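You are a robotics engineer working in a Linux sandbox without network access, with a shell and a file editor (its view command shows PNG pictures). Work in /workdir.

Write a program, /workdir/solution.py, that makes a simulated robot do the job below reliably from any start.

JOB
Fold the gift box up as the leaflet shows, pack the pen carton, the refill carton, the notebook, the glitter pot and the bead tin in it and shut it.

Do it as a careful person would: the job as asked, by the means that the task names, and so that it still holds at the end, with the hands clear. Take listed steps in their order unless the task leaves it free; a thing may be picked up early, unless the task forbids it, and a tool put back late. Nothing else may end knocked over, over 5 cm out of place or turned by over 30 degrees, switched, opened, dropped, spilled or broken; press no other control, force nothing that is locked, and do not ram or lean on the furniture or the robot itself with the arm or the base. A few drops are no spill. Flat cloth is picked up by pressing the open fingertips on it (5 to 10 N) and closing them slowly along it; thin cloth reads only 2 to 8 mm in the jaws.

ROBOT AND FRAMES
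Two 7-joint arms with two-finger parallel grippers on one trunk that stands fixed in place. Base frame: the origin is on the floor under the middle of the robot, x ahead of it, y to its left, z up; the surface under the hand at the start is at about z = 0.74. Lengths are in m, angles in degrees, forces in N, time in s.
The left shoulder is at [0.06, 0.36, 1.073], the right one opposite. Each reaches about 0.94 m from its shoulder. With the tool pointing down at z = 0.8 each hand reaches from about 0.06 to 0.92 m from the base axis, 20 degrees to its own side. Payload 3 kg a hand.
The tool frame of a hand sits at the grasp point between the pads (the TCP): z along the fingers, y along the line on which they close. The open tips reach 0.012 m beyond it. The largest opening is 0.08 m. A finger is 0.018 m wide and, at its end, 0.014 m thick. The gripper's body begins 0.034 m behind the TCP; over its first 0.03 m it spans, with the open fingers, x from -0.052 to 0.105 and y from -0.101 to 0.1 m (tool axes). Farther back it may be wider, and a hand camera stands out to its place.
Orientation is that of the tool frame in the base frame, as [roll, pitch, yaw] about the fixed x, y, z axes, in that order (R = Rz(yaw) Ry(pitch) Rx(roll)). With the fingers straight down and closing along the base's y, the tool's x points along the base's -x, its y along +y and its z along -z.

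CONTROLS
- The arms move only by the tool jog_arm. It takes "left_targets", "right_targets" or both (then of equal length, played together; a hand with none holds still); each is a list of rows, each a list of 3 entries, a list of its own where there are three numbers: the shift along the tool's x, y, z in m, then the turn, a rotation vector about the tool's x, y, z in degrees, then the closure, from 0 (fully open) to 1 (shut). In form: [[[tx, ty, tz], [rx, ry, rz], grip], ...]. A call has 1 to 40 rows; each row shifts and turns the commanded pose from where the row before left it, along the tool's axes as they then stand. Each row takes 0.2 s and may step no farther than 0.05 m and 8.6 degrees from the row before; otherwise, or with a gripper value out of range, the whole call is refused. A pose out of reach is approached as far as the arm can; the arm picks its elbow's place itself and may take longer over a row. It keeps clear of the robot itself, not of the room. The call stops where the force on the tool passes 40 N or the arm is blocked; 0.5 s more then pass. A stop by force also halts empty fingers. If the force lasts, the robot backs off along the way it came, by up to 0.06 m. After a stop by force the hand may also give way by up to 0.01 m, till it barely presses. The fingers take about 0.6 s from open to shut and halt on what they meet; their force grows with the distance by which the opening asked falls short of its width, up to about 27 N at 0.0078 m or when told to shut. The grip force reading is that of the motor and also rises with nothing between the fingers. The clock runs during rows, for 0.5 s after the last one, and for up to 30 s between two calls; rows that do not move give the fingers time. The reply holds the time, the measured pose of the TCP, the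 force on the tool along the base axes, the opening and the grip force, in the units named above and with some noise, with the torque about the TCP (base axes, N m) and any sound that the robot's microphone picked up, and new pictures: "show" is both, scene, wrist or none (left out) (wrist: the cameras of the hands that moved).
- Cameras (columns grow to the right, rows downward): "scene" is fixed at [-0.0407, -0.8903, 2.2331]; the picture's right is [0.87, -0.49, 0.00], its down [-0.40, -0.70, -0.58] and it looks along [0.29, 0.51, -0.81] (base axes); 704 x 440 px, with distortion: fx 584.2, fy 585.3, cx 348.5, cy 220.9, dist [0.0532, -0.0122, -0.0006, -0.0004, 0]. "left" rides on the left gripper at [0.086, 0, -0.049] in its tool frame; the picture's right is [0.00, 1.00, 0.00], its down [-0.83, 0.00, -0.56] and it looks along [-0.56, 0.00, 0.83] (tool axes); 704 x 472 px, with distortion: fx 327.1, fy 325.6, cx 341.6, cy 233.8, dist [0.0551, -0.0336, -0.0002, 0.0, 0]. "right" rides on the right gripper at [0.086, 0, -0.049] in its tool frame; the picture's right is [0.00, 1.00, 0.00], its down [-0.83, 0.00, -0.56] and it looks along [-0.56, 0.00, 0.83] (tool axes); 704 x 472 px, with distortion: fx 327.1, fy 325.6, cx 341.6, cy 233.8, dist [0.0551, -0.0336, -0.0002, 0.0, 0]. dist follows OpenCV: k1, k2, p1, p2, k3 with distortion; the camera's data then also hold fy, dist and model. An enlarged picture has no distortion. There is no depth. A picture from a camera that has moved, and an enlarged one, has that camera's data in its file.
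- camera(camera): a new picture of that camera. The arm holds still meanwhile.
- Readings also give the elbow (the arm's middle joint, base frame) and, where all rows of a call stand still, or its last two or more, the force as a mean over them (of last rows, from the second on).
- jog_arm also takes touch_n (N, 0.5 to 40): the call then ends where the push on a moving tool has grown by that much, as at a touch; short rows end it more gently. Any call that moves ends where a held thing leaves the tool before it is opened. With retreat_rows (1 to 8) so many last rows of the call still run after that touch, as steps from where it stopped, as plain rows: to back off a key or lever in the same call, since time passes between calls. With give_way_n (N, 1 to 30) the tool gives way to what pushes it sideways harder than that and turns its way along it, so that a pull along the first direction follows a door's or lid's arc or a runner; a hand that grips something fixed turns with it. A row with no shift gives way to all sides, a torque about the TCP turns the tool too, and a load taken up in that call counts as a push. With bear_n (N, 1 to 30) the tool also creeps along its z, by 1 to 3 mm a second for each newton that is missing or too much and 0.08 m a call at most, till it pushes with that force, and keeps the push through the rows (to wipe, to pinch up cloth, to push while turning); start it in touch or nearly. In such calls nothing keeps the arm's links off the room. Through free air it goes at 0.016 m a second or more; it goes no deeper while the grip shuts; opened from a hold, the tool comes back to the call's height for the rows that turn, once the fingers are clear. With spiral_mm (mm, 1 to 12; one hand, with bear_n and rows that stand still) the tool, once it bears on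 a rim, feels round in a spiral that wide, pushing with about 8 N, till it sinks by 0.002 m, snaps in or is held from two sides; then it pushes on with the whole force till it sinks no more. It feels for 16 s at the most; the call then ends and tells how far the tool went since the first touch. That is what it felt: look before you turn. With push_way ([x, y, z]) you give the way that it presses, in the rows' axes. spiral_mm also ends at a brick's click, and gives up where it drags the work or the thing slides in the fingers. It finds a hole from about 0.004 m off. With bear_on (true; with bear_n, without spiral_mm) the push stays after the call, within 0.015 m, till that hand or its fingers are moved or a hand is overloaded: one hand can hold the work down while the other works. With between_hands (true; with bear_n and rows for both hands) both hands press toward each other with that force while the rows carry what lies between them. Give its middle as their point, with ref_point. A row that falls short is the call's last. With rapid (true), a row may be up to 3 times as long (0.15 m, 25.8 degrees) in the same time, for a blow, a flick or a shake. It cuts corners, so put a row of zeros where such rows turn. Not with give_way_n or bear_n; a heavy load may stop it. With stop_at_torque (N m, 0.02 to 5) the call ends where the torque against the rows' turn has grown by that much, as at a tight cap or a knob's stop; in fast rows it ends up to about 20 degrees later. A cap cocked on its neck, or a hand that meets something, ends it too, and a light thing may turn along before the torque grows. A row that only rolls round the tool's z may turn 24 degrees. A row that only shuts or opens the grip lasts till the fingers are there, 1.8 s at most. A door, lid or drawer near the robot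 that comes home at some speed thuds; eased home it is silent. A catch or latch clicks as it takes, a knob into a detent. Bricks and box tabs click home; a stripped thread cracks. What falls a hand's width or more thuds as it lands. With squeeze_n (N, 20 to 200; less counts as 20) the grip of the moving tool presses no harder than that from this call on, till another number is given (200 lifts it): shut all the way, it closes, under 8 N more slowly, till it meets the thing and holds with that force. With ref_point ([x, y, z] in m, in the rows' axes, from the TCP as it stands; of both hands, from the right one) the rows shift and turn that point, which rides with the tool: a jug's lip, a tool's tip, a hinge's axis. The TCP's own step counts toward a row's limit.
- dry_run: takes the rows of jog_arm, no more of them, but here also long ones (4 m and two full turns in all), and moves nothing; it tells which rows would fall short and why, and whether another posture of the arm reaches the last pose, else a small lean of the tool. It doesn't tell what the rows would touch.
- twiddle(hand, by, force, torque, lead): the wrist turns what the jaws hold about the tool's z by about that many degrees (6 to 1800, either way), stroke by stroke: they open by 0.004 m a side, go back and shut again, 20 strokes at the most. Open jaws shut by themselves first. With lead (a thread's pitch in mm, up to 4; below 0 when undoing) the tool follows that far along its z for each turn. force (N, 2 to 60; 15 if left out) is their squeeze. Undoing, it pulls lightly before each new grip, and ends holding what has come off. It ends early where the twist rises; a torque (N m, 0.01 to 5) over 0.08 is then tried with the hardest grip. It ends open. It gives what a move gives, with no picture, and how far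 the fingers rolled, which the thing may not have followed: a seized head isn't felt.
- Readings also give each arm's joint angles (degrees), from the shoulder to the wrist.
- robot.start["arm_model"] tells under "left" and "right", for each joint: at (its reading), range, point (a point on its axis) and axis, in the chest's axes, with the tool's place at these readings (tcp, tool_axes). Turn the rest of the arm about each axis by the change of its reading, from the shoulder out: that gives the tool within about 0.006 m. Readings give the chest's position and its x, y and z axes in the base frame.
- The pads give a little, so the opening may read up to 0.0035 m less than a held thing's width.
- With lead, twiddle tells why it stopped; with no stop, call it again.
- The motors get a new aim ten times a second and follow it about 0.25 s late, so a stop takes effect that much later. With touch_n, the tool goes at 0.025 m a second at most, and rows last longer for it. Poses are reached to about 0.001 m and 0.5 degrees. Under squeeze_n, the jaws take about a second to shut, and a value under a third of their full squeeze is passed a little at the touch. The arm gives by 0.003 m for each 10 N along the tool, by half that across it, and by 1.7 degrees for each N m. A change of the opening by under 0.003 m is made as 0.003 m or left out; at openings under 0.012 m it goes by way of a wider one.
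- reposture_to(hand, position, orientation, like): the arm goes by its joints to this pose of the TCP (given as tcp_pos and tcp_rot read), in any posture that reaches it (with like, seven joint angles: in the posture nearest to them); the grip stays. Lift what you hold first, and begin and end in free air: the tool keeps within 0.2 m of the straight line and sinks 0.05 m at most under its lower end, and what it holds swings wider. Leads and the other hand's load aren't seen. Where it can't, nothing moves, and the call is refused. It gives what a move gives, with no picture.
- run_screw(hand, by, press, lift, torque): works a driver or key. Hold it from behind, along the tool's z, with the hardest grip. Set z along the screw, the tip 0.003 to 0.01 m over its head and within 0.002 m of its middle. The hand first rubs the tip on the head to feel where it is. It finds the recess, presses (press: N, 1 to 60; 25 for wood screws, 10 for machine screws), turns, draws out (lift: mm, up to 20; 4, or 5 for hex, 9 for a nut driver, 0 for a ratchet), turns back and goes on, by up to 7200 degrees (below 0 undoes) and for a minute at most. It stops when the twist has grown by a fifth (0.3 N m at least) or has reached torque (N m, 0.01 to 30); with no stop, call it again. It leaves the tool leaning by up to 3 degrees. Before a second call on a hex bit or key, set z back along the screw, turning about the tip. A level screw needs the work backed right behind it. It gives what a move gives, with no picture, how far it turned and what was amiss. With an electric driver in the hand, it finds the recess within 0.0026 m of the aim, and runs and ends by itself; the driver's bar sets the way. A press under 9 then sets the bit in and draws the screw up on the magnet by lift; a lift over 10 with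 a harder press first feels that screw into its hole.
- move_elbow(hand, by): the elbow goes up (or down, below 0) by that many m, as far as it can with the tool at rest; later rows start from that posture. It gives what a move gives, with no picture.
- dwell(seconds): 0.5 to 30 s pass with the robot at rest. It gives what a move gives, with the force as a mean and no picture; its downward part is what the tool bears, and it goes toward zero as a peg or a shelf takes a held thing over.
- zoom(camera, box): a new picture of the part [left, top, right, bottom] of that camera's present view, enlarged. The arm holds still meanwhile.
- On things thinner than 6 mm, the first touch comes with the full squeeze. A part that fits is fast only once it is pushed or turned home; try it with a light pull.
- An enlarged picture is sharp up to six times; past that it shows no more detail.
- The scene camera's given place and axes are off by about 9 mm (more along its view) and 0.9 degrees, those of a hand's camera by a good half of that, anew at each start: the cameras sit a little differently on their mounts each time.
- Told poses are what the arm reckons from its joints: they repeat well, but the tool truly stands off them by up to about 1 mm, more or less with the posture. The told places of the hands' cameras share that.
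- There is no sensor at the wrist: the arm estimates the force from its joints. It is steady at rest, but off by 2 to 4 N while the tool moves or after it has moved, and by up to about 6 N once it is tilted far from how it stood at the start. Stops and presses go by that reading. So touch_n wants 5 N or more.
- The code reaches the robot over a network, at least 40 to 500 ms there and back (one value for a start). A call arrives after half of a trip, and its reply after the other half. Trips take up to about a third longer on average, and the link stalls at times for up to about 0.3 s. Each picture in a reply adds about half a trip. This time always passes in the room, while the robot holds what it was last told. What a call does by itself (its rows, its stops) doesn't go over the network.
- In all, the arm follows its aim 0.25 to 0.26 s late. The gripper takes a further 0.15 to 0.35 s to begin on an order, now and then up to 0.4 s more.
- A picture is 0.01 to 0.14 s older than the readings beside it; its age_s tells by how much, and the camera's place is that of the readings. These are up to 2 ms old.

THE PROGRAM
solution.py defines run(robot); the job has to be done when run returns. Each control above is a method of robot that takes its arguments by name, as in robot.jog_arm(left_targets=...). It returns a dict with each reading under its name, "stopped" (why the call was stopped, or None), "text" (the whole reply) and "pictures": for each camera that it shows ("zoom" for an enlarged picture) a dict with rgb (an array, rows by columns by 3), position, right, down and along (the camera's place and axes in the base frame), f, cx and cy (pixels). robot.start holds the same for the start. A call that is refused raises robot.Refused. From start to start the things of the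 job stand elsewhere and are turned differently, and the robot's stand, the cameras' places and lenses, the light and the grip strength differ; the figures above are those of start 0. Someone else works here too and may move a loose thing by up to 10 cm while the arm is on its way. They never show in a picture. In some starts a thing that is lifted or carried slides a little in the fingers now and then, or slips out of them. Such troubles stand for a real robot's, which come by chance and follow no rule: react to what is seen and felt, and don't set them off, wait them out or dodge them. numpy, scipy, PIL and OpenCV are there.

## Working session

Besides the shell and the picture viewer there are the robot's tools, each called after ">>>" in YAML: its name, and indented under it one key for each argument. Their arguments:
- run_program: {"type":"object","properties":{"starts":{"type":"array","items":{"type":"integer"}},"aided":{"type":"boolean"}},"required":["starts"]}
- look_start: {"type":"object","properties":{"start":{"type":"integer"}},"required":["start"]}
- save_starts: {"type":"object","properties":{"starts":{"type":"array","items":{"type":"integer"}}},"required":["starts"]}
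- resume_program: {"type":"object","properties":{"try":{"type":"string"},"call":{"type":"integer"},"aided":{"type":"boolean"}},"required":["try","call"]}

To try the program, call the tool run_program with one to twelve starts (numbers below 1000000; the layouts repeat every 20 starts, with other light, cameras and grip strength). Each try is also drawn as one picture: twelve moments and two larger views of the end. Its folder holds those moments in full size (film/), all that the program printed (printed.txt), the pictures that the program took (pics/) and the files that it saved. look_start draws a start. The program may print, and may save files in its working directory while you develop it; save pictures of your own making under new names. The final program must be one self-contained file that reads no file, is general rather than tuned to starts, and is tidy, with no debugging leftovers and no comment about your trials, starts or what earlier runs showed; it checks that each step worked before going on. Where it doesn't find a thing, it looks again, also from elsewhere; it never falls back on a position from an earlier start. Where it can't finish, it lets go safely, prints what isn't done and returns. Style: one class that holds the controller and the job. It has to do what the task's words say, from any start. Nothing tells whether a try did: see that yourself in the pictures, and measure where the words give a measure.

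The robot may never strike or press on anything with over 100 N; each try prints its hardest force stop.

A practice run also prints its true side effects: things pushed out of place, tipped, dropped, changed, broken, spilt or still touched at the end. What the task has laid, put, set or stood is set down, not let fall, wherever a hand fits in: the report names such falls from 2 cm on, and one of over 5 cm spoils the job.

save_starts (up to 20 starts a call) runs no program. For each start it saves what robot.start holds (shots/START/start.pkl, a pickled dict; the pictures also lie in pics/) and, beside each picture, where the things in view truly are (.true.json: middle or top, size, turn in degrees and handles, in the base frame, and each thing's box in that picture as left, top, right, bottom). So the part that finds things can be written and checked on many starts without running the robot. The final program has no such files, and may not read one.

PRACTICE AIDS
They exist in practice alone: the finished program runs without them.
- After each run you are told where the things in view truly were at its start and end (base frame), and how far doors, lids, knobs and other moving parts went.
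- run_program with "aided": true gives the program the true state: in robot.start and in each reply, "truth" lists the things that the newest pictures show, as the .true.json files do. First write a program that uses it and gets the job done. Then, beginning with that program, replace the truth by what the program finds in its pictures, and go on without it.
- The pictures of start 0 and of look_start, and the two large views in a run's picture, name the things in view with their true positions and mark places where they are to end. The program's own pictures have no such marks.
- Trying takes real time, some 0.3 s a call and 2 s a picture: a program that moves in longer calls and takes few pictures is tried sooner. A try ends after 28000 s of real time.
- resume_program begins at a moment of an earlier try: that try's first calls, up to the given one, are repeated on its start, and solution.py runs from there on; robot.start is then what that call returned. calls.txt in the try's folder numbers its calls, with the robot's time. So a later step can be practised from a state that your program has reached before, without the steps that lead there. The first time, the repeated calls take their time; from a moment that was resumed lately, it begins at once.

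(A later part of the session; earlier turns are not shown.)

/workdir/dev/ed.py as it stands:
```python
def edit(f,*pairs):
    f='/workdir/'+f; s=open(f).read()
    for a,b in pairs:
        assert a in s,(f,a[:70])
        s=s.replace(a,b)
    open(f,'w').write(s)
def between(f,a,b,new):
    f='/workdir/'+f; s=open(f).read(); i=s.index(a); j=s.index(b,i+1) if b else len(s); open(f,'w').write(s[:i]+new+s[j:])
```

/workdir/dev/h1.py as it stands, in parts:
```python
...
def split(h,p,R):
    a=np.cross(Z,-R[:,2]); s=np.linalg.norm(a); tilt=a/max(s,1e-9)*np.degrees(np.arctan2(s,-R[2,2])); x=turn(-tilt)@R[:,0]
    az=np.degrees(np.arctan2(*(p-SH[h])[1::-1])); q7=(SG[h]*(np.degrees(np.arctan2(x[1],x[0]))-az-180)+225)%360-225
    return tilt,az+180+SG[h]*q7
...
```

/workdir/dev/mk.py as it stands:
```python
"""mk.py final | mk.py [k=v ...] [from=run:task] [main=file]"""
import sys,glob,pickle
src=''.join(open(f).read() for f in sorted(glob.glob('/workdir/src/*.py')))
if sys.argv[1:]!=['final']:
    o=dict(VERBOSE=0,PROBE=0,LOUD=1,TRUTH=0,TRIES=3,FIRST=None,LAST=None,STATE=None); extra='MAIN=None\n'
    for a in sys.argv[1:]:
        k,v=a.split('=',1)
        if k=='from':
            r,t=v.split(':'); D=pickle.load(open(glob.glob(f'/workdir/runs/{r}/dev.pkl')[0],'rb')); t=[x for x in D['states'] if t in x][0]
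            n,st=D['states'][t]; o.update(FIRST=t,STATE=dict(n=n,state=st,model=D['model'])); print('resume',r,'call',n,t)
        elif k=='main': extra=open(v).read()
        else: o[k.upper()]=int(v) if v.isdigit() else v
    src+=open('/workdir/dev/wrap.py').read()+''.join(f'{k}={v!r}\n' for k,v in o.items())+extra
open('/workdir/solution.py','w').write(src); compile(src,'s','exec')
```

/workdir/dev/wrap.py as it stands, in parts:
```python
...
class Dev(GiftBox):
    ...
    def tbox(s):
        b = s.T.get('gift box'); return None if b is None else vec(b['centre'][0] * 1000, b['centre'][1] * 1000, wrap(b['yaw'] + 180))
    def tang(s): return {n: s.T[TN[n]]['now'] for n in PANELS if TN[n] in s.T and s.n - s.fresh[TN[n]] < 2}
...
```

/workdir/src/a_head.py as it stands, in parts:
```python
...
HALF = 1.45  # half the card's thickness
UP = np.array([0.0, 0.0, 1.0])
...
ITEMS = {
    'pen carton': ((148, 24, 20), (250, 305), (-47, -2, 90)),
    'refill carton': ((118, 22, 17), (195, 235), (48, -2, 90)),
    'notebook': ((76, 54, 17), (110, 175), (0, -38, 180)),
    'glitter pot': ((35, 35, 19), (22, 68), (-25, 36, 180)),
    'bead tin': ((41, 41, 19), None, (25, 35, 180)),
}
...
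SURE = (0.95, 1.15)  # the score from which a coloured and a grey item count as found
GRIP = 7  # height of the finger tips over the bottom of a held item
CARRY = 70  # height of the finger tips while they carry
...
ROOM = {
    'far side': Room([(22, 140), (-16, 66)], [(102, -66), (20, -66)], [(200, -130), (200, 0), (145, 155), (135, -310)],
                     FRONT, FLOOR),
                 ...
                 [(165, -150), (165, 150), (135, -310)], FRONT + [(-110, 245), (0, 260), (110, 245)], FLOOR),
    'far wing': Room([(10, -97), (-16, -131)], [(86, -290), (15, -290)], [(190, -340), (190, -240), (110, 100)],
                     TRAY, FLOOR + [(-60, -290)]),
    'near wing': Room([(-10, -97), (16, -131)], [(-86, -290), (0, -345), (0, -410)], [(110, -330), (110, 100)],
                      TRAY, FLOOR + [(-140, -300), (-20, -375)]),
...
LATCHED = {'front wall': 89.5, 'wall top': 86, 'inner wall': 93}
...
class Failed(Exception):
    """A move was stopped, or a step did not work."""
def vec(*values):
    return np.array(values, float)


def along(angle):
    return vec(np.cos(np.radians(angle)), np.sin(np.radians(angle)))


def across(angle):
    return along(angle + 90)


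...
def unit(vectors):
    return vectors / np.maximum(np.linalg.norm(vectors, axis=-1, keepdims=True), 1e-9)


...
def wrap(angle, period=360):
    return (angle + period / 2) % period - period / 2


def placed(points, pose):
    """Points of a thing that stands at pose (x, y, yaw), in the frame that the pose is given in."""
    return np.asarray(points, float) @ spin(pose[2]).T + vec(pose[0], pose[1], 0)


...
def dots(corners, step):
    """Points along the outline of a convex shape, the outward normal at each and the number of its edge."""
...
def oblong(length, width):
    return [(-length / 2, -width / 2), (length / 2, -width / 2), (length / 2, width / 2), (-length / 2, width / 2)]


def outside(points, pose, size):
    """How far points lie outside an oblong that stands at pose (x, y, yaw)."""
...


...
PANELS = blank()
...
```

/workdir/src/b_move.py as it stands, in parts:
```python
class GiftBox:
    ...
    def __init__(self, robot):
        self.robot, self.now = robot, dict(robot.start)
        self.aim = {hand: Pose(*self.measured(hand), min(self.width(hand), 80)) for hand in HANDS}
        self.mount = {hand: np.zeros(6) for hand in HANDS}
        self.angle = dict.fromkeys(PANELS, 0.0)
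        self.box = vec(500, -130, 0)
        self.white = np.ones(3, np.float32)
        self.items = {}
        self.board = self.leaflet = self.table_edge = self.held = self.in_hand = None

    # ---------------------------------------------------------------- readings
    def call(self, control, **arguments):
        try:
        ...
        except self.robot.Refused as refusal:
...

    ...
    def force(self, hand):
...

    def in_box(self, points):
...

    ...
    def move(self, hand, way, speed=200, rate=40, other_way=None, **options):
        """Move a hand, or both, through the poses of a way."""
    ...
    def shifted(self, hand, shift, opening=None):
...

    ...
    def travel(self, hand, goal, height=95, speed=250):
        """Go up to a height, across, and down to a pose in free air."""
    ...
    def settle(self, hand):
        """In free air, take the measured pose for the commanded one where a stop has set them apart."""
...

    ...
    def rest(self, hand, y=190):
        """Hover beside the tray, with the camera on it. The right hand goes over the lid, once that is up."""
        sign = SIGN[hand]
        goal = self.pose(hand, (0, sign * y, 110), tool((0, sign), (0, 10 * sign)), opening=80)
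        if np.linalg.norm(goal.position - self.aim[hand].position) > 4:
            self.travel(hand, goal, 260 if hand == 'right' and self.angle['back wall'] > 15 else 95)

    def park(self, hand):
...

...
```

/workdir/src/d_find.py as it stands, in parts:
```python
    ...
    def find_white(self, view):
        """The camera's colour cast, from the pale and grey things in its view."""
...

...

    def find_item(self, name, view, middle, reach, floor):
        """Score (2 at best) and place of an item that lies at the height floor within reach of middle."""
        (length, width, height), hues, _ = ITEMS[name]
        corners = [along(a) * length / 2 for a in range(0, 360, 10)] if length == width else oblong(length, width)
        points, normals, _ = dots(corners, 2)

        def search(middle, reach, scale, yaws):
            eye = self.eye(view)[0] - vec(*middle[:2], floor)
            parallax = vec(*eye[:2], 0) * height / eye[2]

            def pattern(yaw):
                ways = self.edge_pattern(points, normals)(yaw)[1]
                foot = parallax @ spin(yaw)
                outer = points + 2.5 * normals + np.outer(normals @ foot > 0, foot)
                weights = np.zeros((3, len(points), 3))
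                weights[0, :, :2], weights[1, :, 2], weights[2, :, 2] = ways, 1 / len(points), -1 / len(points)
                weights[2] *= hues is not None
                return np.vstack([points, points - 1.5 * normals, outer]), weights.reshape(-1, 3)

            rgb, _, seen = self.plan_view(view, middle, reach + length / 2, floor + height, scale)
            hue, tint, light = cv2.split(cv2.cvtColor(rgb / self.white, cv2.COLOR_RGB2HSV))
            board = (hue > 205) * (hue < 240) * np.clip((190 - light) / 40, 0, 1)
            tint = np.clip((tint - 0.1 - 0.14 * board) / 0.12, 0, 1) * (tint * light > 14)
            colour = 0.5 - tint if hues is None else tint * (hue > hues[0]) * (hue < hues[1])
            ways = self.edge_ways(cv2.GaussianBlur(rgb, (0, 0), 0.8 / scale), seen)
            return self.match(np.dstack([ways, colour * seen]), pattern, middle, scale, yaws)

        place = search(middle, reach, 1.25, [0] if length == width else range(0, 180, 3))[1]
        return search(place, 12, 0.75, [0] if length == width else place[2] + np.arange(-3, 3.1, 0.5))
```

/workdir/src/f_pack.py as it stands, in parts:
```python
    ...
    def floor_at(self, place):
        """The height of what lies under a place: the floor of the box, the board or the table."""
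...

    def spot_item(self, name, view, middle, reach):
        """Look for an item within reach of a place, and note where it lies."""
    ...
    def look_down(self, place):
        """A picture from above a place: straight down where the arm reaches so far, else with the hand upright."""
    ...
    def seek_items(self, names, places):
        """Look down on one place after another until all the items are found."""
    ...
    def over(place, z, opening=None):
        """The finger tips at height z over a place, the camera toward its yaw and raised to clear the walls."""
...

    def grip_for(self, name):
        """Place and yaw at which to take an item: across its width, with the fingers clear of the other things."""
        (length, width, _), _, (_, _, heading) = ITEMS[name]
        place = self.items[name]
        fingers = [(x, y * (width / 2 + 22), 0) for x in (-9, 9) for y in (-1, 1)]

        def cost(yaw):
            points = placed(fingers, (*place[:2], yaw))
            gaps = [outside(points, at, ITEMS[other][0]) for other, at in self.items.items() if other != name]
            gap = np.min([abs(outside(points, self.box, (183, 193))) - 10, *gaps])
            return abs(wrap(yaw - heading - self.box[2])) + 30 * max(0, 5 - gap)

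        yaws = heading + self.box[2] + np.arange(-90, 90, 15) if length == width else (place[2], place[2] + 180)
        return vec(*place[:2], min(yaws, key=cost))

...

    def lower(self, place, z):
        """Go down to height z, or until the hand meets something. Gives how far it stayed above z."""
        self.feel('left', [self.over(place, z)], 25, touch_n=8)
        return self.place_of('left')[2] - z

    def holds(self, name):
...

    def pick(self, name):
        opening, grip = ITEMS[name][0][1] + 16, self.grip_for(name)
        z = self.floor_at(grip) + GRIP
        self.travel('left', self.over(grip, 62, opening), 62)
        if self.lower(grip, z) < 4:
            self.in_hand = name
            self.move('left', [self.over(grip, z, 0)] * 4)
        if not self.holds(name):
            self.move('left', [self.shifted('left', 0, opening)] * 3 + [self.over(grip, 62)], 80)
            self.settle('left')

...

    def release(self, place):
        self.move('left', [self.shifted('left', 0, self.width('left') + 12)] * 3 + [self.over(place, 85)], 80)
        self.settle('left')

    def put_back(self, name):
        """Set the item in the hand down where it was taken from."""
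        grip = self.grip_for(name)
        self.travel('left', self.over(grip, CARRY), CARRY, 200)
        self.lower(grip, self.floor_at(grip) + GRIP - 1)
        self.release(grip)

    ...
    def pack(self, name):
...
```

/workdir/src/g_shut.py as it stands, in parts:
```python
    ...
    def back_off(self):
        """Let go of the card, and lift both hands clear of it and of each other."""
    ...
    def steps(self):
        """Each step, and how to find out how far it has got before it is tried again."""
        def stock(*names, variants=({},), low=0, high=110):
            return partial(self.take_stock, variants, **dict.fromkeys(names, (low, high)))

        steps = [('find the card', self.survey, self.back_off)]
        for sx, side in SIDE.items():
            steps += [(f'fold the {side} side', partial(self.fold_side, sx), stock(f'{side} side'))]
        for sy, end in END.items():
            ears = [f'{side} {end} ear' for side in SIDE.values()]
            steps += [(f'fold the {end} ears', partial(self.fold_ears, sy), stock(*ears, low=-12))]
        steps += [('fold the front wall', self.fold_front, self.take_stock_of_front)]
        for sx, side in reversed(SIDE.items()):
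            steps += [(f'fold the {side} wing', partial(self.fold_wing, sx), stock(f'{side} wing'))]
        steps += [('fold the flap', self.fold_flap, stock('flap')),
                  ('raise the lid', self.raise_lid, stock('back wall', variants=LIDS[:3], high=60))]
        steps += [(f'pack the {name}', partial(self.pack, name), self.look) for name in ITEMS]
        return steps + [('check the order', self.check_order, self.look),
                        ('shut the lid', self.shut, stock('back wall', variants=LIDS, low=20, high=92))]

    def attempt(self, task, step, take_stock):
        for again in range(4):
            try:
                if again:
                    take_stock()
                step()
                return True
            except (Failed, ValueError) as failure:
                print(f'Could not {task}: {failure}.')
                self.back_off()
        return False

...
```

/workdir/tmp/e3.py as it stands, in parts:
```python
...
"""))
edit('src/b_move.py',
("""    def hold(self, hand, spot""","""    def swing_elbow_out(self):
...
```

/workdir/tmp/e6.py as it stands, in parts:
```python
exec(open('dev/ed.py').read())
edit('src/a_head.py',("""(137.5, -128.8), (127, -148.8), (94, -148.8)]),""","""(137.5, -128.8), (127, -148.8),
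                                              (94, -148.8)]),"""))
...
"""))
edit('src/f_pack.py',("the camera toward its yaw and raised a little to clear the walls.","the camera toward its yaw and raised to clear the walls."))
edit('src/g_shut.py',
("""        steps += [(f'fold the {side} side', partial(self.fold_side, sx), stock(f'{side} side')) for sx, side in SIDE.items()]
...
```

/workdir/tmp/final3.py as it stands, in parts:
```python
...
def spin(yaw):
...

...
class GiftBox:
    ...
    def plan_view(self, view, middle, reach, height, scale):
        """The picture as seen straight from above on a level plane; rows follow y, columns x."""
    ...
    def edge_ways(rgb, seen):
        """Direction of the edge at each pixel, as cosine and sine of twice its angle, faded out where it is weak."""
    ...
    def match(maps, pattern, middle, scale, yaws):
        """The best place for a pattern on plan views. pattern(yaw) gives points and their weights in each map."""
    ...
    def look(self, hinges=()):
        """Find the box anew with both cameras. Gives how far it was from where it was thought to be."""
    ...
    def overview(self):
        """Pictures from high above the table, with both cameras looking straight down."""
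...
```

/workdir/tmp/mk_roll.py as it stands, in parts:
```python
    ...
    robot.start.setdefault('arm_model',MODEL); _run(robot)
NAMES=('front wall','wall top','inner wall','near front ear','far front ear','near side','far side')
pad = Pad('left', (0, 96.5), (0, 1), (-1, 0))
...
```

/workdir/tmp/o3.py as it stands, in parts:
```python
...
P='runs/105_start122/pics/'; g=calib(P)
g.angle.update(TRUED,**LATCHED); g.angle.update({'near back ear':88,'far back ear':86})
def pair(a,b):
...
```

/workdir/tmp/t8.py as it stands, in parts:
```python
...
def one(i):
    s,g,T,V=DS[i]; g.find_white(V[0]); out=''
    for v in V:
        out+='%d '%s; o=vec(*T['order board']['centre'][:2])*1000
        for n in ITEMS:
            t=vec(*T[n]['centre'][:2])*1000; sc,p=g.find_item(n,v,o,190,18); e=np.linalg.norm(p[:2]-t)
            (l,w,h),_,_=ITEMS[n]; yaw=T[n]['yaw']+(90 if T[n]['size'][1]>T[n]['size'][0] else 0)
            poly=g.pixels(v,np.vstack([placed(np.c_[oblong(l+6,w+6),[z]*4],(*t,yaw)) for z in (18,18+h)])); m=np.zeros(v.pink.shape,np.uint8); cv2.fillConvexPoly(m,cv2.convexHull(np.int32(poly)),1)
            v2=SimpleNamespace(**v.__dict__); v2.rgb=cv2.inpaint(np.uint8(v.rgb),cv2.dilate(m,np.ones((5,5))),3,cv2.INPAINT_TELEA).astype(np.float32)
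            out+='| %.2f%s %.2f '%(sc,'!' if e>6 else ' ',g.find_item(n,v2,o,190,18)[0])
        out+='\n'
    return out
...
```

View /workdir/tmp/m.png

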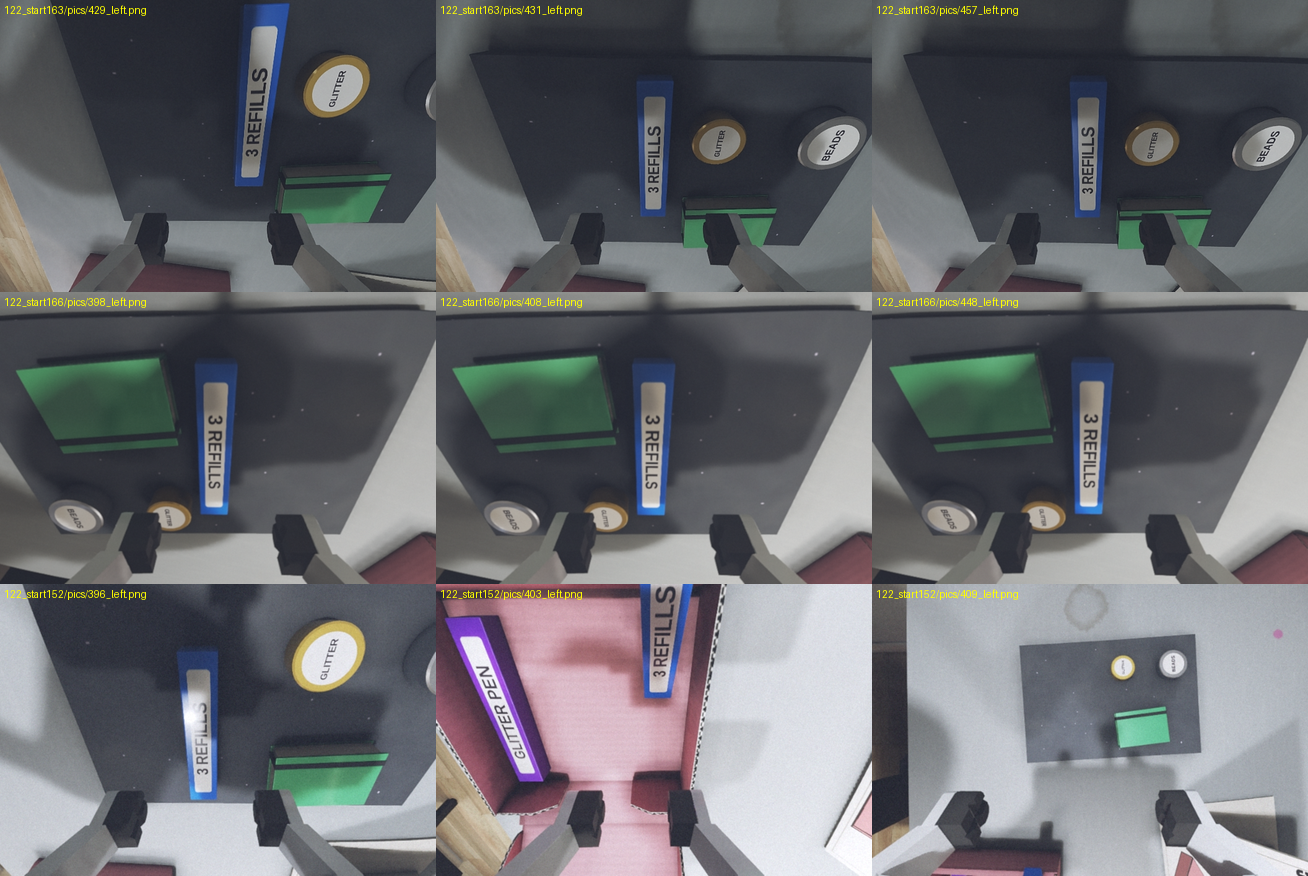

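```bash
cd /workdir; python3 - <<'E'
exec(open('dev/ed.py').read())
edit('src/d_find.py',('''            hue, tint, light = cv2.split(cv2.cvtColor(rgb / self.white, cv2.COLOR_RGB2HSV))
            board = (hue > 205) * (hue < 240) * np.clip((190 - light) / 40, 0, 1)
            tint = np.clip((tint - 0.1 - 0.14 * board) / 0.12, 0, 1) * (tint * light > 14)
            colour = 0.5 - tint if hues is None else tint * (hue > hues[0]) * (hue < hues[1])
            ways = self.edge_ways(cv2.GaussianBlur(rgb, (0, 0), 0.8 / scale), seen)
            return self.match(np.dstack([ways, colour * seen]), pattern, middle, scale, yaws)
''','''            ways = self.edge_ways(cv2.GaussianBlur(rgb, (0, 0), 0.8 / scale), seen)
            return self.match(np.dstack([ways, self.likeness(rgb, hues) * seen]), pattern, middle, scale, yaws)
'''),('''    def find_item(self,''','''    def likeness(self, rgb, hues):
        """How well each pixel has one of these hues or, with none given, how grey it is."""
        hue, tint, light = cv2.split(cv2.cvtColor(rgb / self.white, cv2.COLOR_RGB2HSV))
        board = (hue > 205) * (hue < 240) * np.clip((190 - light) / 40, 0, 1)
        tint = np.clip((tint - 0.1 - 0.14 * board) / 0.12, 0, 1) * (tint * light > 14)
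        return 0.5 - tint if hues is None else tint * (hue > hues[0]) * (hue < hues[1])

    def find_on_rim(self, name, view):
        """Where an oblong item crosses the tray's rim, and the place of its middle; None if it does not."""
        (length, width, height), hues, _ = ITEMS[name]
        rgb, _, seen = self.plan_view(view, self.box, 230, RIM + height / 2, 1)
        mask = cv2.morphologyEx(np.uint8(self.likeness(rgb, hues) * seen > 0.6), cv2.MORPH_OPEN, np.ones((2, 2)))
        for contour in cv2.findContours(cv2.dilate(mask, np.ones((5, 5))), cv2.RETR_EXTERNAL, cv2.CHAIN_APPROX_NONE)[0]:
            middle, size, yaw = cv2.minAreaRect(contour)
            place = vec(*(self.box[:2] + middle - 230), yaw + 90 * (size[1] > size[0]))
            line = placed([(x, 0, 0) for x in np.arange(6 - max(size) / 2, max(size) / 2 - 5)], place) \\
                if 0.6 * length < max(size) < 1.3 * length and 0.7 * width < min(size) < width + 25 else None
            if line is not None:
                gaps = abs(outside(line, self.box, (183, 186)))
                if gaps.min() < 1 and min(abs(line[np.argmin(gaps), :2] @ along(0) - self.box[0]), 0) == 0:
                    return vec(*line[np.argmin(gaps), :2], place[2]), place
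        return None

    def find_item(self,'''))
between('src/d_find.py','            line = placed([(x, 0, 0)','        return None','''            if 0.6 * length < max(size) < 1.3 * length and 0.7 * width < min(size) < width + 25:
                line = placed([(x, 0, 0) for x in np.arange(6 - max(size) / 2, max(size) / 2 - 5)], place)
                gaps = abs(outside(line, self.box, (183, 186)))
                if gaps.min() < 1:
                    return vec(*line[np.argmin(gaps), :2], place[2]), place
''')
edit('src/a_head.py',("GRIP = 7 ","RIM = 50  # height of the tray's walls\nGRIP = 7 "))
edit('src/b_move.py',("        self.items = {}\n","        self.items = {}\n        self.off_middle, self.carry = 0, CARRY\n"))
between('src/f_pack.py','    def grip_for(','    def lower(','''    def room_at(self, name, points):
        """How far some points keep from the other items and from the tray's walls."""
        gaps = [abs(outside(points, self.box, (183, 193))) - 3]
        for other in self.items.keys() - {name}:
            length, width, _ = ITEMS[other][0]
            radius = width / 2 * (length == width)
            gaps.append(outside(points, self.items[other], (length - 2 * radius, width - 2 * radius)) - radius)
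        return np.min(gaps)

    def finger_room(self, name, grip):
        width = ITEMS[name][0][1]
        fingers = [(x, side * (width / 2 + y), 0) for x in (-9, 0, 9) for y in (8, 15, 22) for side in (-1, 1)]
        return self.room_at(name, placed(fingers, grip))

    def grip_for(self, name, shift=0):
        """Place and yaw at which to take an item: across its width, with the fingers clear of the other things."""
        (length, width, _), _, (_, _, heading) = ITEMS[name]
        place = self.items[name] + shift

        def cost(grip):
            awkward = abs(wrap(grip[2] - heading - self.box[2])) + np.linalg.norm((grip - place)[:2])
            return awkward + 30 * max(0, 4 - self.finger_room(name, grip))

        if length == width:
            return min((vec(*place[:2], heading + self.box[2] + yaw) for yaw in range(-90, 90, 15)), key=cost)
        return min((place + (*off * along(place[2]), yaw) for off in np.linspace(-1, 1, 17) * (0.42 * length - 8)
                    for yaw in (0, 180)), key=cost)

    def approach(self, name):
        """Bring the open hand over an item, and make sure of its place from there."""
        for _ in range(3):
            place = vec(*self.items[name][:2], self.grip_for(name)[2])
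            self.travel('left', self.over(place, 85, min(80, ITEMS[name][0][1] + 30)), 85)
            if not self.spot_item(name, self.view('left'), place, 60):
                beside = placed((0, 200, 0), self.box)
                self.seek_items([name], (place, self.board, beside, self.box))
            elif np.linalg.norm(self.items[name][:2] - place[:2]) < 15:
                return
        raise Failed(f'the {name} is not where it was seen')

''')
between('src/f_pack.py','    def pick(','    def release(','''    def grasp(self, name, grip, z, above, spare):
        """Come down round an item with the fingers spare mm wider than it, and shut them. Tells whether it is held."""
        opening = ITEMS[name][0][1] + spare
        self.travel('left', self.over(grip, above, opening), above)
        if self.lower(grip, z) < 4:
            self.in_hand, self.off_middle = name, (grip - self.items[name])[:2] @ along(grip[2])
            self.move('left', [self.over(grip, z, 0)] * 4)
        if not self.holds(name):
            self.move('left', [self.shifted('left', 0, opening)] * 3 + [self.over(grip, above)], 80)
            self.settle('left')
        return self.holds(name)

    def pick(self, name):
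        """Take an item up or, where the fingers find no room beside it, make some."""
        grip, self.carry = self.grip_for(name), CARRY
        if self.finger_room(name, grip) > 0 and self.grasp(name, grip, self.floor_at(self.items[name]) + GRIP, 62, 16):
            return
        view = self.look_down(self.items[name])
        for other, place in self.items.items():
            if np.linalg.norm((place - self.items[name])[:2]) < 160:
                self.spot_item(other, view, place, 60)
        if self.finger_room(name, self.grip_for(name)) < 3 or np.linalg.norm((self.grip_for(name) - grip)[:2]) < 5:
            self.drag_clear(name)

    def drag_clear(self, name):
        """Draw an item away from its neighbours, with the shut finger tips pressed on its top."""
        (length, width, height), place = ITEMS[name][0], self.items[name]
        body, floor = dots(oblong(length, width), 8)[0] * (0.8 if length == width else 1), self.floor_at(place)

        def cost(shift):
            way = np.vstack([placed(body, place + k * shift) for k in (0.3, 0.6, 1)])
            fingers = self.finger_room(name, self.grip_for(name, shift))
            falls = self.floor_at(place + shift + 15 * unit(shift)) != floor
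            return 0.1 * np.linalg.norm(shift) - 3 * min(self.room_at(name, way), 0) - min(fingers, 10) + 100 * falls

        shift = min((vec(*far * along(place[2] + way), 0) for far in (12, 24, 36) for way in range(0, 360, 45)), key=cost)
        start, top = vec(*place[:2], self.grip_for(name)[2]), floor + height
        self.travel('left', self.over(start, top + 15, 0), 70)
        self.move('left', [self.over(start, top - 2.5), self.over(start + shift, top - 2.5),
                           self.over(start + shift, top + 6)], 20)
        self.items[name] = place + shift

    def take_off_rim(self, name):
        """Find the box anew, and take up an item that has come to lean on its rim."""
        self.look()
        (length, width, _), _, (_, _, heading) = ITEMS[name]
        if length == width or self.holds(name):
            return
        found = self.find_on_rim(name, self.look_down(placed((0, 60, 0), self.box)))
        if found:
            (grip, self.items[name]), self.carry = found, CARRY + 60
            grip[2] = heading + self.box[2] + wrap(grip[2] - heading - self.box[2], 180)
            if not self.grasp(name, grip, RIM + 4, 100, 24):
                raise Failed(f'the {name} does not come off the rim')
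            self.off_middle *= 1.15

    def put(self, name):
        """Carry the item in the hand to its place in the tray. One that meets the rim goes back, to be taken anew."""
        x, y, heading = ITEMS[name][2]

        def goal(off=self.off_middle):
            return vec(*placed((*(x, y) + off * along(heading), 0), self.box)[:2], self.box[2] + heading)

        self.travel('left', self.over(goal(), self.carry), self.carry, 200)
        self.look()
        if not self.holds(name):
            raise Failed(f'the {name} has slipped out')
        self.move('left', [self.over(goal(), self.carry)] * 2)
        if self.lower(goal(), 2 * HALF + GRIP - 1) > 12:
            self.move('left', [self.over(goal(), self.carry)], 60)
            self.settle('left')
            self.put_back(name)
            raise Failed(f'the {name} does not go in')
        self.release(goal())
        self.items[name] = goal(0)

''')
edit('src/f_pack.py',("""        self.travel('left', self.over(grip, CARRY), CARRY, 200)
        self.lower(grip, self.floor_at(grip) + GRIP - 1)""","""        self.travel('left', self.over(grip, self.carry), self.carry, 200)
        self.lower(grip, self.floor_at(self.items[name]) + GRIP - 1)"""))
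edit('src/g_shut.py',("partial(self.pack, name), self.look) for name in ITEMS]","partial(self.pack, name), partial(self.take_off_rim, name)) for name in ITEMS]"),("for again in range(4):","for again in range(5):"))
E
sed -i 's/        return min((place + (\*off \* along(place\[2\]), yaw)/        return min((place + (*(off * along(place[2])), yaw)/; s/vec(\*far \* along(place\[2\] + way), 0) for far in (12, 24, 36) for way in range(0, 360, 45)), key=cost)/far * spin(place[2] + way)[:, 0] for far in (12, 24, 36) for way in range(0, 360, 45)), key=cost)/; s/placed((\*(x, y) + off \* along(heading), 0), self.box)/placed((x, y, 0) + off * spin(heading)[:, 0], self.box)/' src/f_pack.py
cat > tmp/b_pk.py <<'E'
def tr(d,n):
    t=d.T.get(n); return None if not t else (np.round(1000*np.array(t['centre'])),round(t['yaw']),d.n-d.fresh[n])
def MAIN(d):
    d.task='x'
    if d.now['time_s']>100:
        for c in ('left','right','scene'): d.call('camera',camera=c)
        d.box=d.tbox(); d.angle.update({n:d.T[TN[n]]['now'] for n in PANELS if TN[n] in d.T})
        d.angle.update({'near back ear':89,'far back ear':89,'near front ear':89,'far front ear':89,'near side':89,'far side':89,**LATCHED,'back wall':37,'lid':7,'flap':67,'near wing':90,'far wing':90})
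        d.board=vec(754,311,93); d.white=np.ones(3,np.float32)
        d.items={'pen carton':vec(510,-38,87),'refill carton':vec(706,298,94),'notebook':vec(801,265,97),'glitter pot':vec(771,357,0),'bead tin':vec(846,361,0)}
        n='refill carton'; f=d.find_on_rim
        def f2(*a):
            r=f(*a); print('rim',r,tr(d,n)); return r
        d.find_on_rim=f2
        try:
            d.take_off_rim(n); print('held',d.holds(n),d.off_middle,d.width('left')); d.pack(n); print('packed',tr(d,n),d.in_box(vec(*d.items[n][:2],0)))
            print(f('pen carton',d.look_down(placed((0,60,0),d.box))),f(n,d.view('left')),f('notebook',d.view('left')))
        except Failed as e: print('FAILED',e,tr(d,n))
        return
    above=d.overview(); d.call('camera',camera='scene'); d.box=d.tbox(); d.find_white(above[0]); b=d.T['order board']; d.board=vec(1000*b['centre'][0],1000*b['centre'][1],b['yaw'])
    d.park('right'); d.seek_items(list(ITEMS),[d.board,d.board+(60,60,0),d.board-(60,60,0)])
    print('nominal',[(round(float(np.linalg.norm((d.grip_for(n)-d.items[n])[:2]))),round(float(d.finger_room(n,d.grip_for(n))))) for n in ITEMS])
    def drag(n,shift):
        place=d.items[n]; start=vec(*place[:2],d.grip_for(n)[2]); top=18+ITEMS[n][0][2]
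        d.travel('left', d.over(start, top + 15, 0), 70)
        d.move('left', [d.over(start, top - 2.5)],20); F=d.force('left'); d.move('left',[d.over(start + shift, top - 2.5), d.over(start + shift, top + 6)], 20)
        d.items[n]=place+shift; d.approach(n); print('drag',n,F,shift,'->',d.items[n]-place,tr(d,n))
    for n,o,far in (('pen carton','refill carton',29),('refill carton','glitter pot',27)):
        try:
            w=across(d.items[n][2]); w=w*np.sign(w@(d.items[o]-d.items[n])[:2]); drag(n,vec(*(far*w),0))
            for k in range(4):
                g=d.grip_for(n); p=d.items[n]; print(' try',k,'off',round(float(np.linalg.norm((g-p)[:2]))),'room',round(float(d.finger_room(n,g)),1)); d.pick(n)
                if d.holds(n): break
                d.approach(n); print('  moved',d.items[n]-p)
            if d.holds(n):
                d.move('left',[d.shifted('left',40*UP)],80); d.view('left'); print('  held',round(d.off_middle),tr(d,n)); d.put_back(n)
                if n=='pen carton':
                    d.approach(n); drag(n,vec(*(-12*w),0))
        except Failed as e: print('FAILED',n,e); d.back_off()
E
python3 tmp/mk_roll.py tmp/b_pk.py
```

```text
(no output)
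```

>>> run_program:
  starts: [3,6,14]
  aided: true

```text
start 3: the program ran to its end; ended at 77 s after 38 calls; force stops 1, the hardest at 40 N; side effects: none; picture: runs/123_start3/film.png
truly, at the start (base frame, m): gift box middle [0.533, -0.169, 0.741], turned 174.0 degrees; pen carton middle [0.501, 0.206, 0.768], turned 99.0 degrees; gift box inside top [0.533, -0.171, 0.743], turned 174.0 degrees; refill carton middle [0.559, 0.207, 0.766], turned 102.0 degrees; notebook middle [0.657, 0.188, 0.766], turned 105.0 degrees; glitter pot middle [0.615, 0.275, 0.767], turned 101.0 degrees; bead tin middle [0.688, 0.289, 0.767], turned 101.0 degrees; order board middle [0.604, 0.227, 0.749], turned 101.0 degrees; gift box left side middle [0.648, -0.181, 0.741], turned to 0.0 degrees (shut 90.0, open 0.0); gift box leaflet middle [0.845, -0.171, 0.873], turned -92.0 degrees; gift box left front ear middle [0.66, -0.059, 0.741], turned to -0.0 degrees (shut 90.0, open 0.0); gift box left back ear middle [0.636, -0.3, 0.741], turned to 0.0 degrees (shut 90.0, open 0.0); gift box front wall middle [0.545, -0.049, 0.741], turned to -0.0 degrees (shut 90.0, open 0.0); gift box back wall middle [0.521, -0.29, 0.741], turned to -0.0 degrees (shut 90.0, open 0.0); gift box wall top middle [0.547, -0.022, 0.741], turned to -0.0 degrees (shut 90.0, open 0.0); gift box inner wall middle [0.55, 0.005, 0.741], turned to 0.0 degrees (shut 90.0, open 0.0)
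truly, at the end (base frame, m): gift box middle [0.533, -0.169, 0.741], turned 174.0 degrees; pen carton middle [0.523, 0.176, 0.768], turned 99.0 degrees; gift box inside top [0.533, -0.171, 0.743], turned 174.0 degrees; refill carton middle [0.569, 0.207, 0.766], turned 101.0 degrees; notebook middle [0.658, 0.188, 0.766], turned 105.0 degrees; glitter pot middle [0.616, 0.274, 0.767], turned 101.0 degrees; bead tin middle [0.689, 0.288, 0.767], turned 101.0 degrees; order board middle [0.605, 0.226, 0.749], turned 101.0 degrees; gift box inner wall middle [0.55, 0.005, 0.741], turned to 0.0 degrees (shut 90.0, open 0.0); gift box wall top middle [0.547, -0.022, 0.741], turned to -0.0 degrees (shut 90.0, open 0.0); gift box front wall middle [0.545, -0.049, 0.741], turned to -0.0 degrees (shut 90.0, open 0.0); gift box left front ear middle [0.66, -0.059, 0.741], turned to -0.0 degrees (shut 90.0, open 0.0); gift box right front ear middle [0.43, -0.036, 0.741], turned to -0.0 degrees (shut 90.0, open 0.0); gift box lid middle [0.51, -0.404, 0.741], turned to 0.0 degrees (shut 90.0, open 0.0); gift box lid flap middle [0.499, -0.515, 0.741], turned to 0.0 degrees (shut 90.0, open 0.0); gift box right lid wing middle [0.404, -0.397, 0.741], turned to 0.0 degrees (shut 90.0, open 0.0)
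truly, parts that move: gift box left side turns from 90 (shut) to 0 (open) degrees: 0 at the start, 0 to 0 on the way, 0 at the end; gift box left front ear turns from 90 (shut) to 0 (open) degrees: -0 at the start, -0 to -0 on the way, -0 at the end; gift box left back ear turns from 90 (shut) to 0 (open) degrees: 0 at the start, 0 to 0 on the way, 0 at the end; gift box front wall turns from 90 (shut) to 0 (open) degrees: -0 at the start, -0 to -0 on the way, -0 at the end; gift box back wall turns from 90 (shut) to 0 (open) degrees: -0 at the start, -0 to -0 on the way, -0 at the end; gift box wall top turns from 90 (shut) to 0 (open) degrees: -0 at the start, -0 to -0 on the way, -0 at the end; gift box inner wall turns from 90 (shut) to 0 (open) degrees: 0 at the start, 0 to 0 on the way, 0 at the end; gift box right side turns from 90 (shut) to 0 (open) degrees: 0 at the start, 0 to 0 on the way, 0 at the end
nominal [(0, 17), (0, 17), (0, 28), (0, 26), (0, 20)]
drag pen carton [-4.9  1.9 10.6] [28.6  4.5  0. ] -> [32.8  1.7 -1.5] (array([528., 210., 768.]), 97, 0)
 try 0 off 54 room -6.7
  moved [  4.4 -32.7  -0.5]
 try 1 off 47 room 5.1
  held -47 (array([534., 177., 807.]), 98, 0)
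drag pen carton [-2.6  2.7  8. ] [-11.9  -1.9   0. ] -> [-12.2  -2.3   2.5] (array([523., 176., 768.]), 99, 0)
FAILED refill carton stopped in row 4 (left hand): the force on the tool passed its limit at 40 N (the readings are from after the stop); the commanded pose is now the measured one
end 170 MB 38 77 rt 113

start 6: the program ran to its end; ended at 87 s after 48 calls; force stops 0; side effects: none; picture: runs/123_start6/film.png
truly, at the start (base frame, m): gift box middle [0.492, -0.172, 0.741], turned -164.0 degrees; pen carton middle [0.641, 0.163, 0.768], turned -160.0 degrees; gift box inside top [0.493, -0.174, 0.743], turned -164.0 degrees; refill carton middle [0.628, 0.22, 0.766], turned -157.0 degrees; notebook middle [0.628, 0.32, 0.766], turned -154.0 degrees; glitter pot middle [0.552, 0.262, 0.767], turned -158.0 degrees; bead tin middle [0.523, 0.331, 0.767], turned -158.0 degrees; order board middle [0.601, 0.26, 0.749], turned -158.0 degrees; gift box left side middle [0.603, -0.14, 0.741], turned to 0.0 degrees (shut 90.0, open 0.0); gift box back wall middle [0.525, -0.288, 0.741], turned to -0.0 degrees (shut 90.0, open 0.0); gift box front wall middle [0.459, -0.056, 0.741], turned to -0.0 degrees (shut 90.0, open 0.0); gift box left back ear middle [0.636, -0.256, 0.741], turned to 0.0 degrees (shut 90.0, open 0.0); gift box left front ear middle [0.57, -0.023, 0.741], turned to -0.0 degrees (shut 90.0, open 0.0); gift box right side middle [0.381, -0.204, 0.741], turned to 0.0 degrees (shut 90.0, open 0.0); gift box wall top middle [0.451, -0.03, 0.741], turned to -0.0 degrees (shut 90.0, open 0.0); gift box inner wall middle [0.444, -0.004, 0.741], turned to 0.0 degrees (shut 90.0, open 0.0)
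truly, at the end (base frame, m): gift box middle [0.492, -0.172, 0.741], turned -164.0 degrees; pen carton middle [0.607, 0.167, 0.768], turned -162.0 degrees; gift box inside top [0.493, -0.174, 0.743], turned -164.0 degrees; refill carton middle [0.612, 0.274, 0.766], turned -157.0 degrees; notebook middle [0.625, 0.333, 0.766], turned -158.0 degrees; glitter pot middle [0.544, 0.278, 0.767], turned -154.0 degrees; bead tin middle [0.523, 0.331, 0.767], turned -158.0 degrees; order board middle [0.601, 0.26, 0.749], turned -158.0 degrees; gift box right lid wing middle [0.456, -0.432, 0.741], turned to 0.0 degrees (shut 90.0, open 0.0); gift box lid middle [0.557, -0.399, 0.741], turned to 0.0 degrees (shut 90.0, open 0.0); gift box left front ear middle [0.57, -0.023, 0.741], turned to -0.0 degrees (shut 90.0, open 0.0); gift box lid flap middle [0.588, -0.506, 0.741], turned to 0.0 degrees (shut 90.0, open 0.0); gift box right back ear middle [0.414, -0.32, 0.741], turned to 0.0 degrees (shut 90.0, open 0.0); gift box back wall middle [0.525, -0.288, 0.741], turned to -0.0 degrees (shut 90.0, open 0.0); gift box inner wall middle [0.444, -0.004, 0.741], turned to 0.0 degrees (shut 90.0, open 0.0); gift box left lid wing middle [0.66, -0.373, 0.741], turned to 0.0 degrees (shut 90.0, open 0.0)
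truly, parts that move: gift box left side turns from 90 (shut) to 0 (open) degrees: 0 at the start, 0 to 0 on the way, 0 at the end; gift box back wall turns from 90 (shut) to 0 (open) degrees: -0 at the start, -0 to -0 on the way, -0 at the end; gift box front wall turns from 90 (shut) to 0 (open) degrees: -0 at the start, -0 to -0 on the way, -0 at the end; gift box left back ear turns from 90 (shut) to 0 (open) degrees: 0 at the start, 0 to 0 on the way, 0 at the end; gift box left front ear turns from 90 (shut) to 0 (open) degrees: -0 at the start, -0 to -0 on the way, -0 at the end; gift box right side turns from 90 (shut) to 0 (open) degrees: 0 at the start, 0 to 0 on the way, 0 at the end; gift box wall top turns from 90 (shut) to 0 (open) degrees: -0 at the start, -0 to -0 on the way, -0 at the end; gift box inner wall turns from 90 (shut) to 0 (open) degrees: 0 at the start, 0 to 0 on the way, 0 at the end
nominal [(0, 18), (0, 19), (0, 31), (0, 19), (0, 23)]
drag pen carton [-1.5  2.6  6.6] [-9.4 27.4  0. ] -> [-5.3 29.  -1.5] (array([632., 189., 768.]), -162, 0)
 try 0 off 54 room -6.4
  moved [-30.3 -10.6   0. ]
 try 1 off 34 room 4.5
  held -34 (array([602., 178., 808.]), -162, 0)
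drag pen carton [-0.7  2.9  8.9] [  3.9 -11.3   0. ] -> [  4.3 -11.    0.5] (array([607., 167., 768.]), -162, 0)
drag refill carton [-0.1  0.9  2.9] [-10.8  24.8   0. ] -> [-16.8  47.8  -1.5] (array([611., 274., 766.]), -158, 0)
 try 0 off 5 room 5.6
  held -5 (array([612., 273., 807.]), -157, 0)
end 170 MB 48 87 rt 135

start 14: the program ran to its end; ended at 77 s after 43 calls; force stops 0; side effects: none; picture: runs/123_start14/film.png
truly, at the start (base frame, m): gift box middle [0.666, -0.146, 0.741], turned 171.0 degrees; pen carton middle [0.605, 0.249, 0.768], turned 88.0 degrees; gift box inside top [0.666, -0.147, 0.743], turned 171.0 degrees; refill carton middle [0.662, 0.239, 0.766], turned 91.0 degrees; notebook middle [0.755, 0.201, 0.766], turned 94.0 degrees; glitter pot middle [0.73, 0.294, 0.767], turned 90.0 degrees; bead tin middle [0.805, 0.295, 0.767], turned 90.0 degrees; gift box right side middle [0.552, -0.127, 0.741], turned to 0.0 degrees (shut 90.0, open 0.0); gift box right back ear middle [0.533, -0.246, 0.741], turned to 0.0 degrees (shut 90.0, open 0.0); gift box back wall middle [0.647, -0.265, 0.741], turned to -0.0 degrees (shut 90.0, open 0.0); order board middle [0.71, 0.249, 0.749], turned 90.0 degrees; gift box right front ear middle [0.572, -0.006, 0.741], turned to -0.0 degrees (shut 90.0, open 0.0); gift box front wall middle [0.686, -0.027, 0.741], turned to -0.0 degrees (shut 90.0, open 0.0); gift box left side middle [0.78, -0.165, 0.741], turned to 0.0 degrees (shut 90.0, open 0.0); gift box right lid wing middle [0.523, -0.365, 0.741], turned to 0.0 degrees (shut 90.0, open 0.0); gift box left back ear middle [0.761, -0.283, 0.741], turned to 0.0 degrees (shut 90.0, open 0.0)
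truly, at the end (base frame, m): gift box middle [0.666, -0.146, 0.741], turned 171.0 degrees; pen carton middle [0.625, 0.255, 0.768], turned 88.0 degrees; gift box inside top [0.666, -0.147, 0.743], turned 171.0 degrees; refill carton middle [0.684, 0.24, 0.766], turned 90.0 degrees; notebook middle [0.756, 0.201, 0.766], turned 94.0 degrees; glitter pot middle [0.731, 0.294, 0.767], turned 90.0 degrees; bead tin middle [0.806, 0.295, 0.767], turned 90.0 degrees; order board middle [0.711, 0.249, 0.749], turned 90.0 degrees; gift box inner wall middle [0.695, 0.027, 0.741], turned to 0.0 degrees (shut 90.0, open 0.0); gift box wall top middle [0.69, 0.0, 0.741], turned to -0.0 degrees (shut 90.0, open 0.0); gift box front wall middle [0.686, -0.027, 0.741], turned to -0.0 degrees (shut 90.0, open 0.0); gift box right front ear middle [0.572, -0.006, 0.741], turned to -0.0 degrees (shut 90.0, open 0.0); gift box right lid wing middle [0.523, -0.365, 0.741], turned to 0.0 degrees (shut 90.0, open 0.0); gift box left front ear middle [0.8, -0.044, 0.741], turned to -0.0 degrees (shut 90.0, open 0.0); gift box lid flap middle [0.61, -0.488, 0.741], turned to 0.0 degrees (shut 90.0, open 0.0); gift box lid middle [0.628, -0.379, 0.741], turned to 0.0 degrees (shut 90.0, open 0.0)
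truly, parts that move: gift box right side turns from 90 (shut) to 0 (open) degrees: 0 at the start, 0 to 0 on the way, 0 at the end; gift box right back ear turns from 90 (shut) to 0 (open) degrees: 0 at the start, 0 to 0 on the way, 0 at the end; gift box back wall turns from 90 (shut) to 0 (open) degrees: -0 at the start, -0 to -0 on the way, -0 at the end; gift box right front ear turns from 90 (shut) to 0 (open) degrees: -0 at the start, -0 to -0 on the way, -0 at the end; gift box front wall turns from 90 (shut) to 0 (open) degrees: -0 at the start, -0 to -0 on the way, -0 at the end; gift box left side turns from 90 (shut) to 0 (open) degrees: 0 at the start, 0 to 0 on the way, 0 at the end; gift box right lid wing turns from 90 (shut) to 0 (open) degrees: 0 at the start, 0 to 0 on the way, 0 at the end; gift box left back ear turns from 90 (shut) to 0 (open) degrees: 0 at the start, 0 to 0 on the way, 0 at the end
nominal [(0, 25), (0, 24), (0, 34), (0, 31), (0, 20)]
drag pen carton [0.9 0.7 7.2] [29. -1.  0.] -> [43.6  0.9  0.5] (array([633., 248., 768.]), 89, 0)
 try 0 off 0 room -11.0
  moved [-9.6  6.9 -1. ]
 try 1 off 54 room -3.4
  moved [ 0.  -0.2  0. ]
 try 2 off 54 room -3.2
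  moved [0.  0.2 0.5]
 try 3 off 54 room -2.8
  moved [ 0.  -2.  -0.5]
drag refill carton [-1.2  0.4  7.3] [27. -0.  0.] -> [17.9 -3.6  0. ] (array([682., 239., 766.]), 91, 0)
 try 0 off 0 room 6.3
  held 0 (array([684., 239., 807.]), 90, 0)
end 170 MB 43 77 rt 113
```

```bash
cd /workdir; python3 - <<'E'
exec(open('dev/ed.py').read())
between('src/f_pack.py','    def pick(','    def take_off_rim(','''    def pick(self, name):
        """Take an item up or, where the fingers find no room beside it, make some."""
        grip, self.carry = self.grip_for(name), CARRY
        room, z = self.finger_room(name, grip), self.floor_at(self.items[name]) + GRIP
        if room > -2 and self.grasp(name, grip, z, 62, np.clip(12 + 2 * room, 8, 16)):
            return
        view = self.look_down(self.items[name])
        for other, place in self.items.items():
            if np.linalg.norm((place - self.items[name])[:2]) < 160:
                self.spot_item(other, view, place, 60)
        better = self.grip_for(name)
        if self.finger_room(name, better) < 2 or np.linalg.norm((better - grip)[:2]) < 5:
            self.push_clear(name)

    def push_clear(self, name):
        """Push an item out from between its neighbours with the shut fingers."""
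        length, width, _ = ITEMS[name][0]
        place, floor = vec(*self.items[name][:2], self.grip_for(name)[2]), self.floor_at(self.items[name])
        body, tips = dots(oblong(length, width), 8)[0], dots(oblong(18, 28), 7)[0]

        def cost(push):
            way, behind, far = push
            start = place - (behind + 5) * way
            blocked = self.room_at(name, placed(tips, start)) < 2 or self.floor_at(start) > floor
            falls = self.floor_at(place + (far + 15) * way) != floor
            jostle = -min(self.room_at(name, placed(body, place + far * way)), 0)
            room = min(self.finger_room(name, self.grip_for(name, far * way)), 8)
            return 200 * blocked + 100 * falls + 3 * jostle - room + 0.1 * far

        way, behind, far = min(((spin(place[2] + 90 * k)[:, 0], width / 2 + 14 if k % 2 else length / 2 + 9, far)
                                for k in range(4) for far in (12, 24, 36, 48)), key=cost)
        start = place - (behind + 5) * way
        self.travel('left', self.over(start, 62, 0), 70)
        if self.lower(start, floor + 5) < 4:
            self.move('left', [self.over(start + (far + k) * way, floor + 5) for k in (5, 0)], 30)
            self.items[name] = self.items[name] + far * way
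        self.move('left', [self.shifted('left', 50 * UP)], 80)
        self.settle('left')

''')
edit('tmp/b_pk.py',("""        place=d.items[n]; start=vec(*place[:2],d.grip_for(n)[2]); top=18+ITEMS[n][0][2]
        d.travel('left', d.over(start, top + 15, 0), 70)
        d.move('left', [d.over(start, top - 2.5)],20); F=d.force('left'); d.move('left',[d.over(start + shift, top - 2.5), d.over(start + shift, top + 6)], 20)
""","""        d.approach(n); place=d.items[n]; w=unit(shift); F=0; start=vec(*place[:2],d.grip_for(n)[2])-(ITEMS[n][0][1]/2+17)*w
        d.travel('left', d.over(start, 50, 0), 70); d.lower(start,23)
        d.move('left',[d.over(start + shift+3*w, 23), d.over(start + shift, 23)], 30)
"""),("(('pen carton','refill carton',29),('refill carton','glitter pot',27))","(('pen carton','refill carton',31),)"),("""                if n=='pen carton':
                    d.approach(n); drag(n,vec(*(-12*w),0))
""",""))
E
python3 tmp/mk_roll.py tmp/b_pk.py
```

```text
(no output)
```

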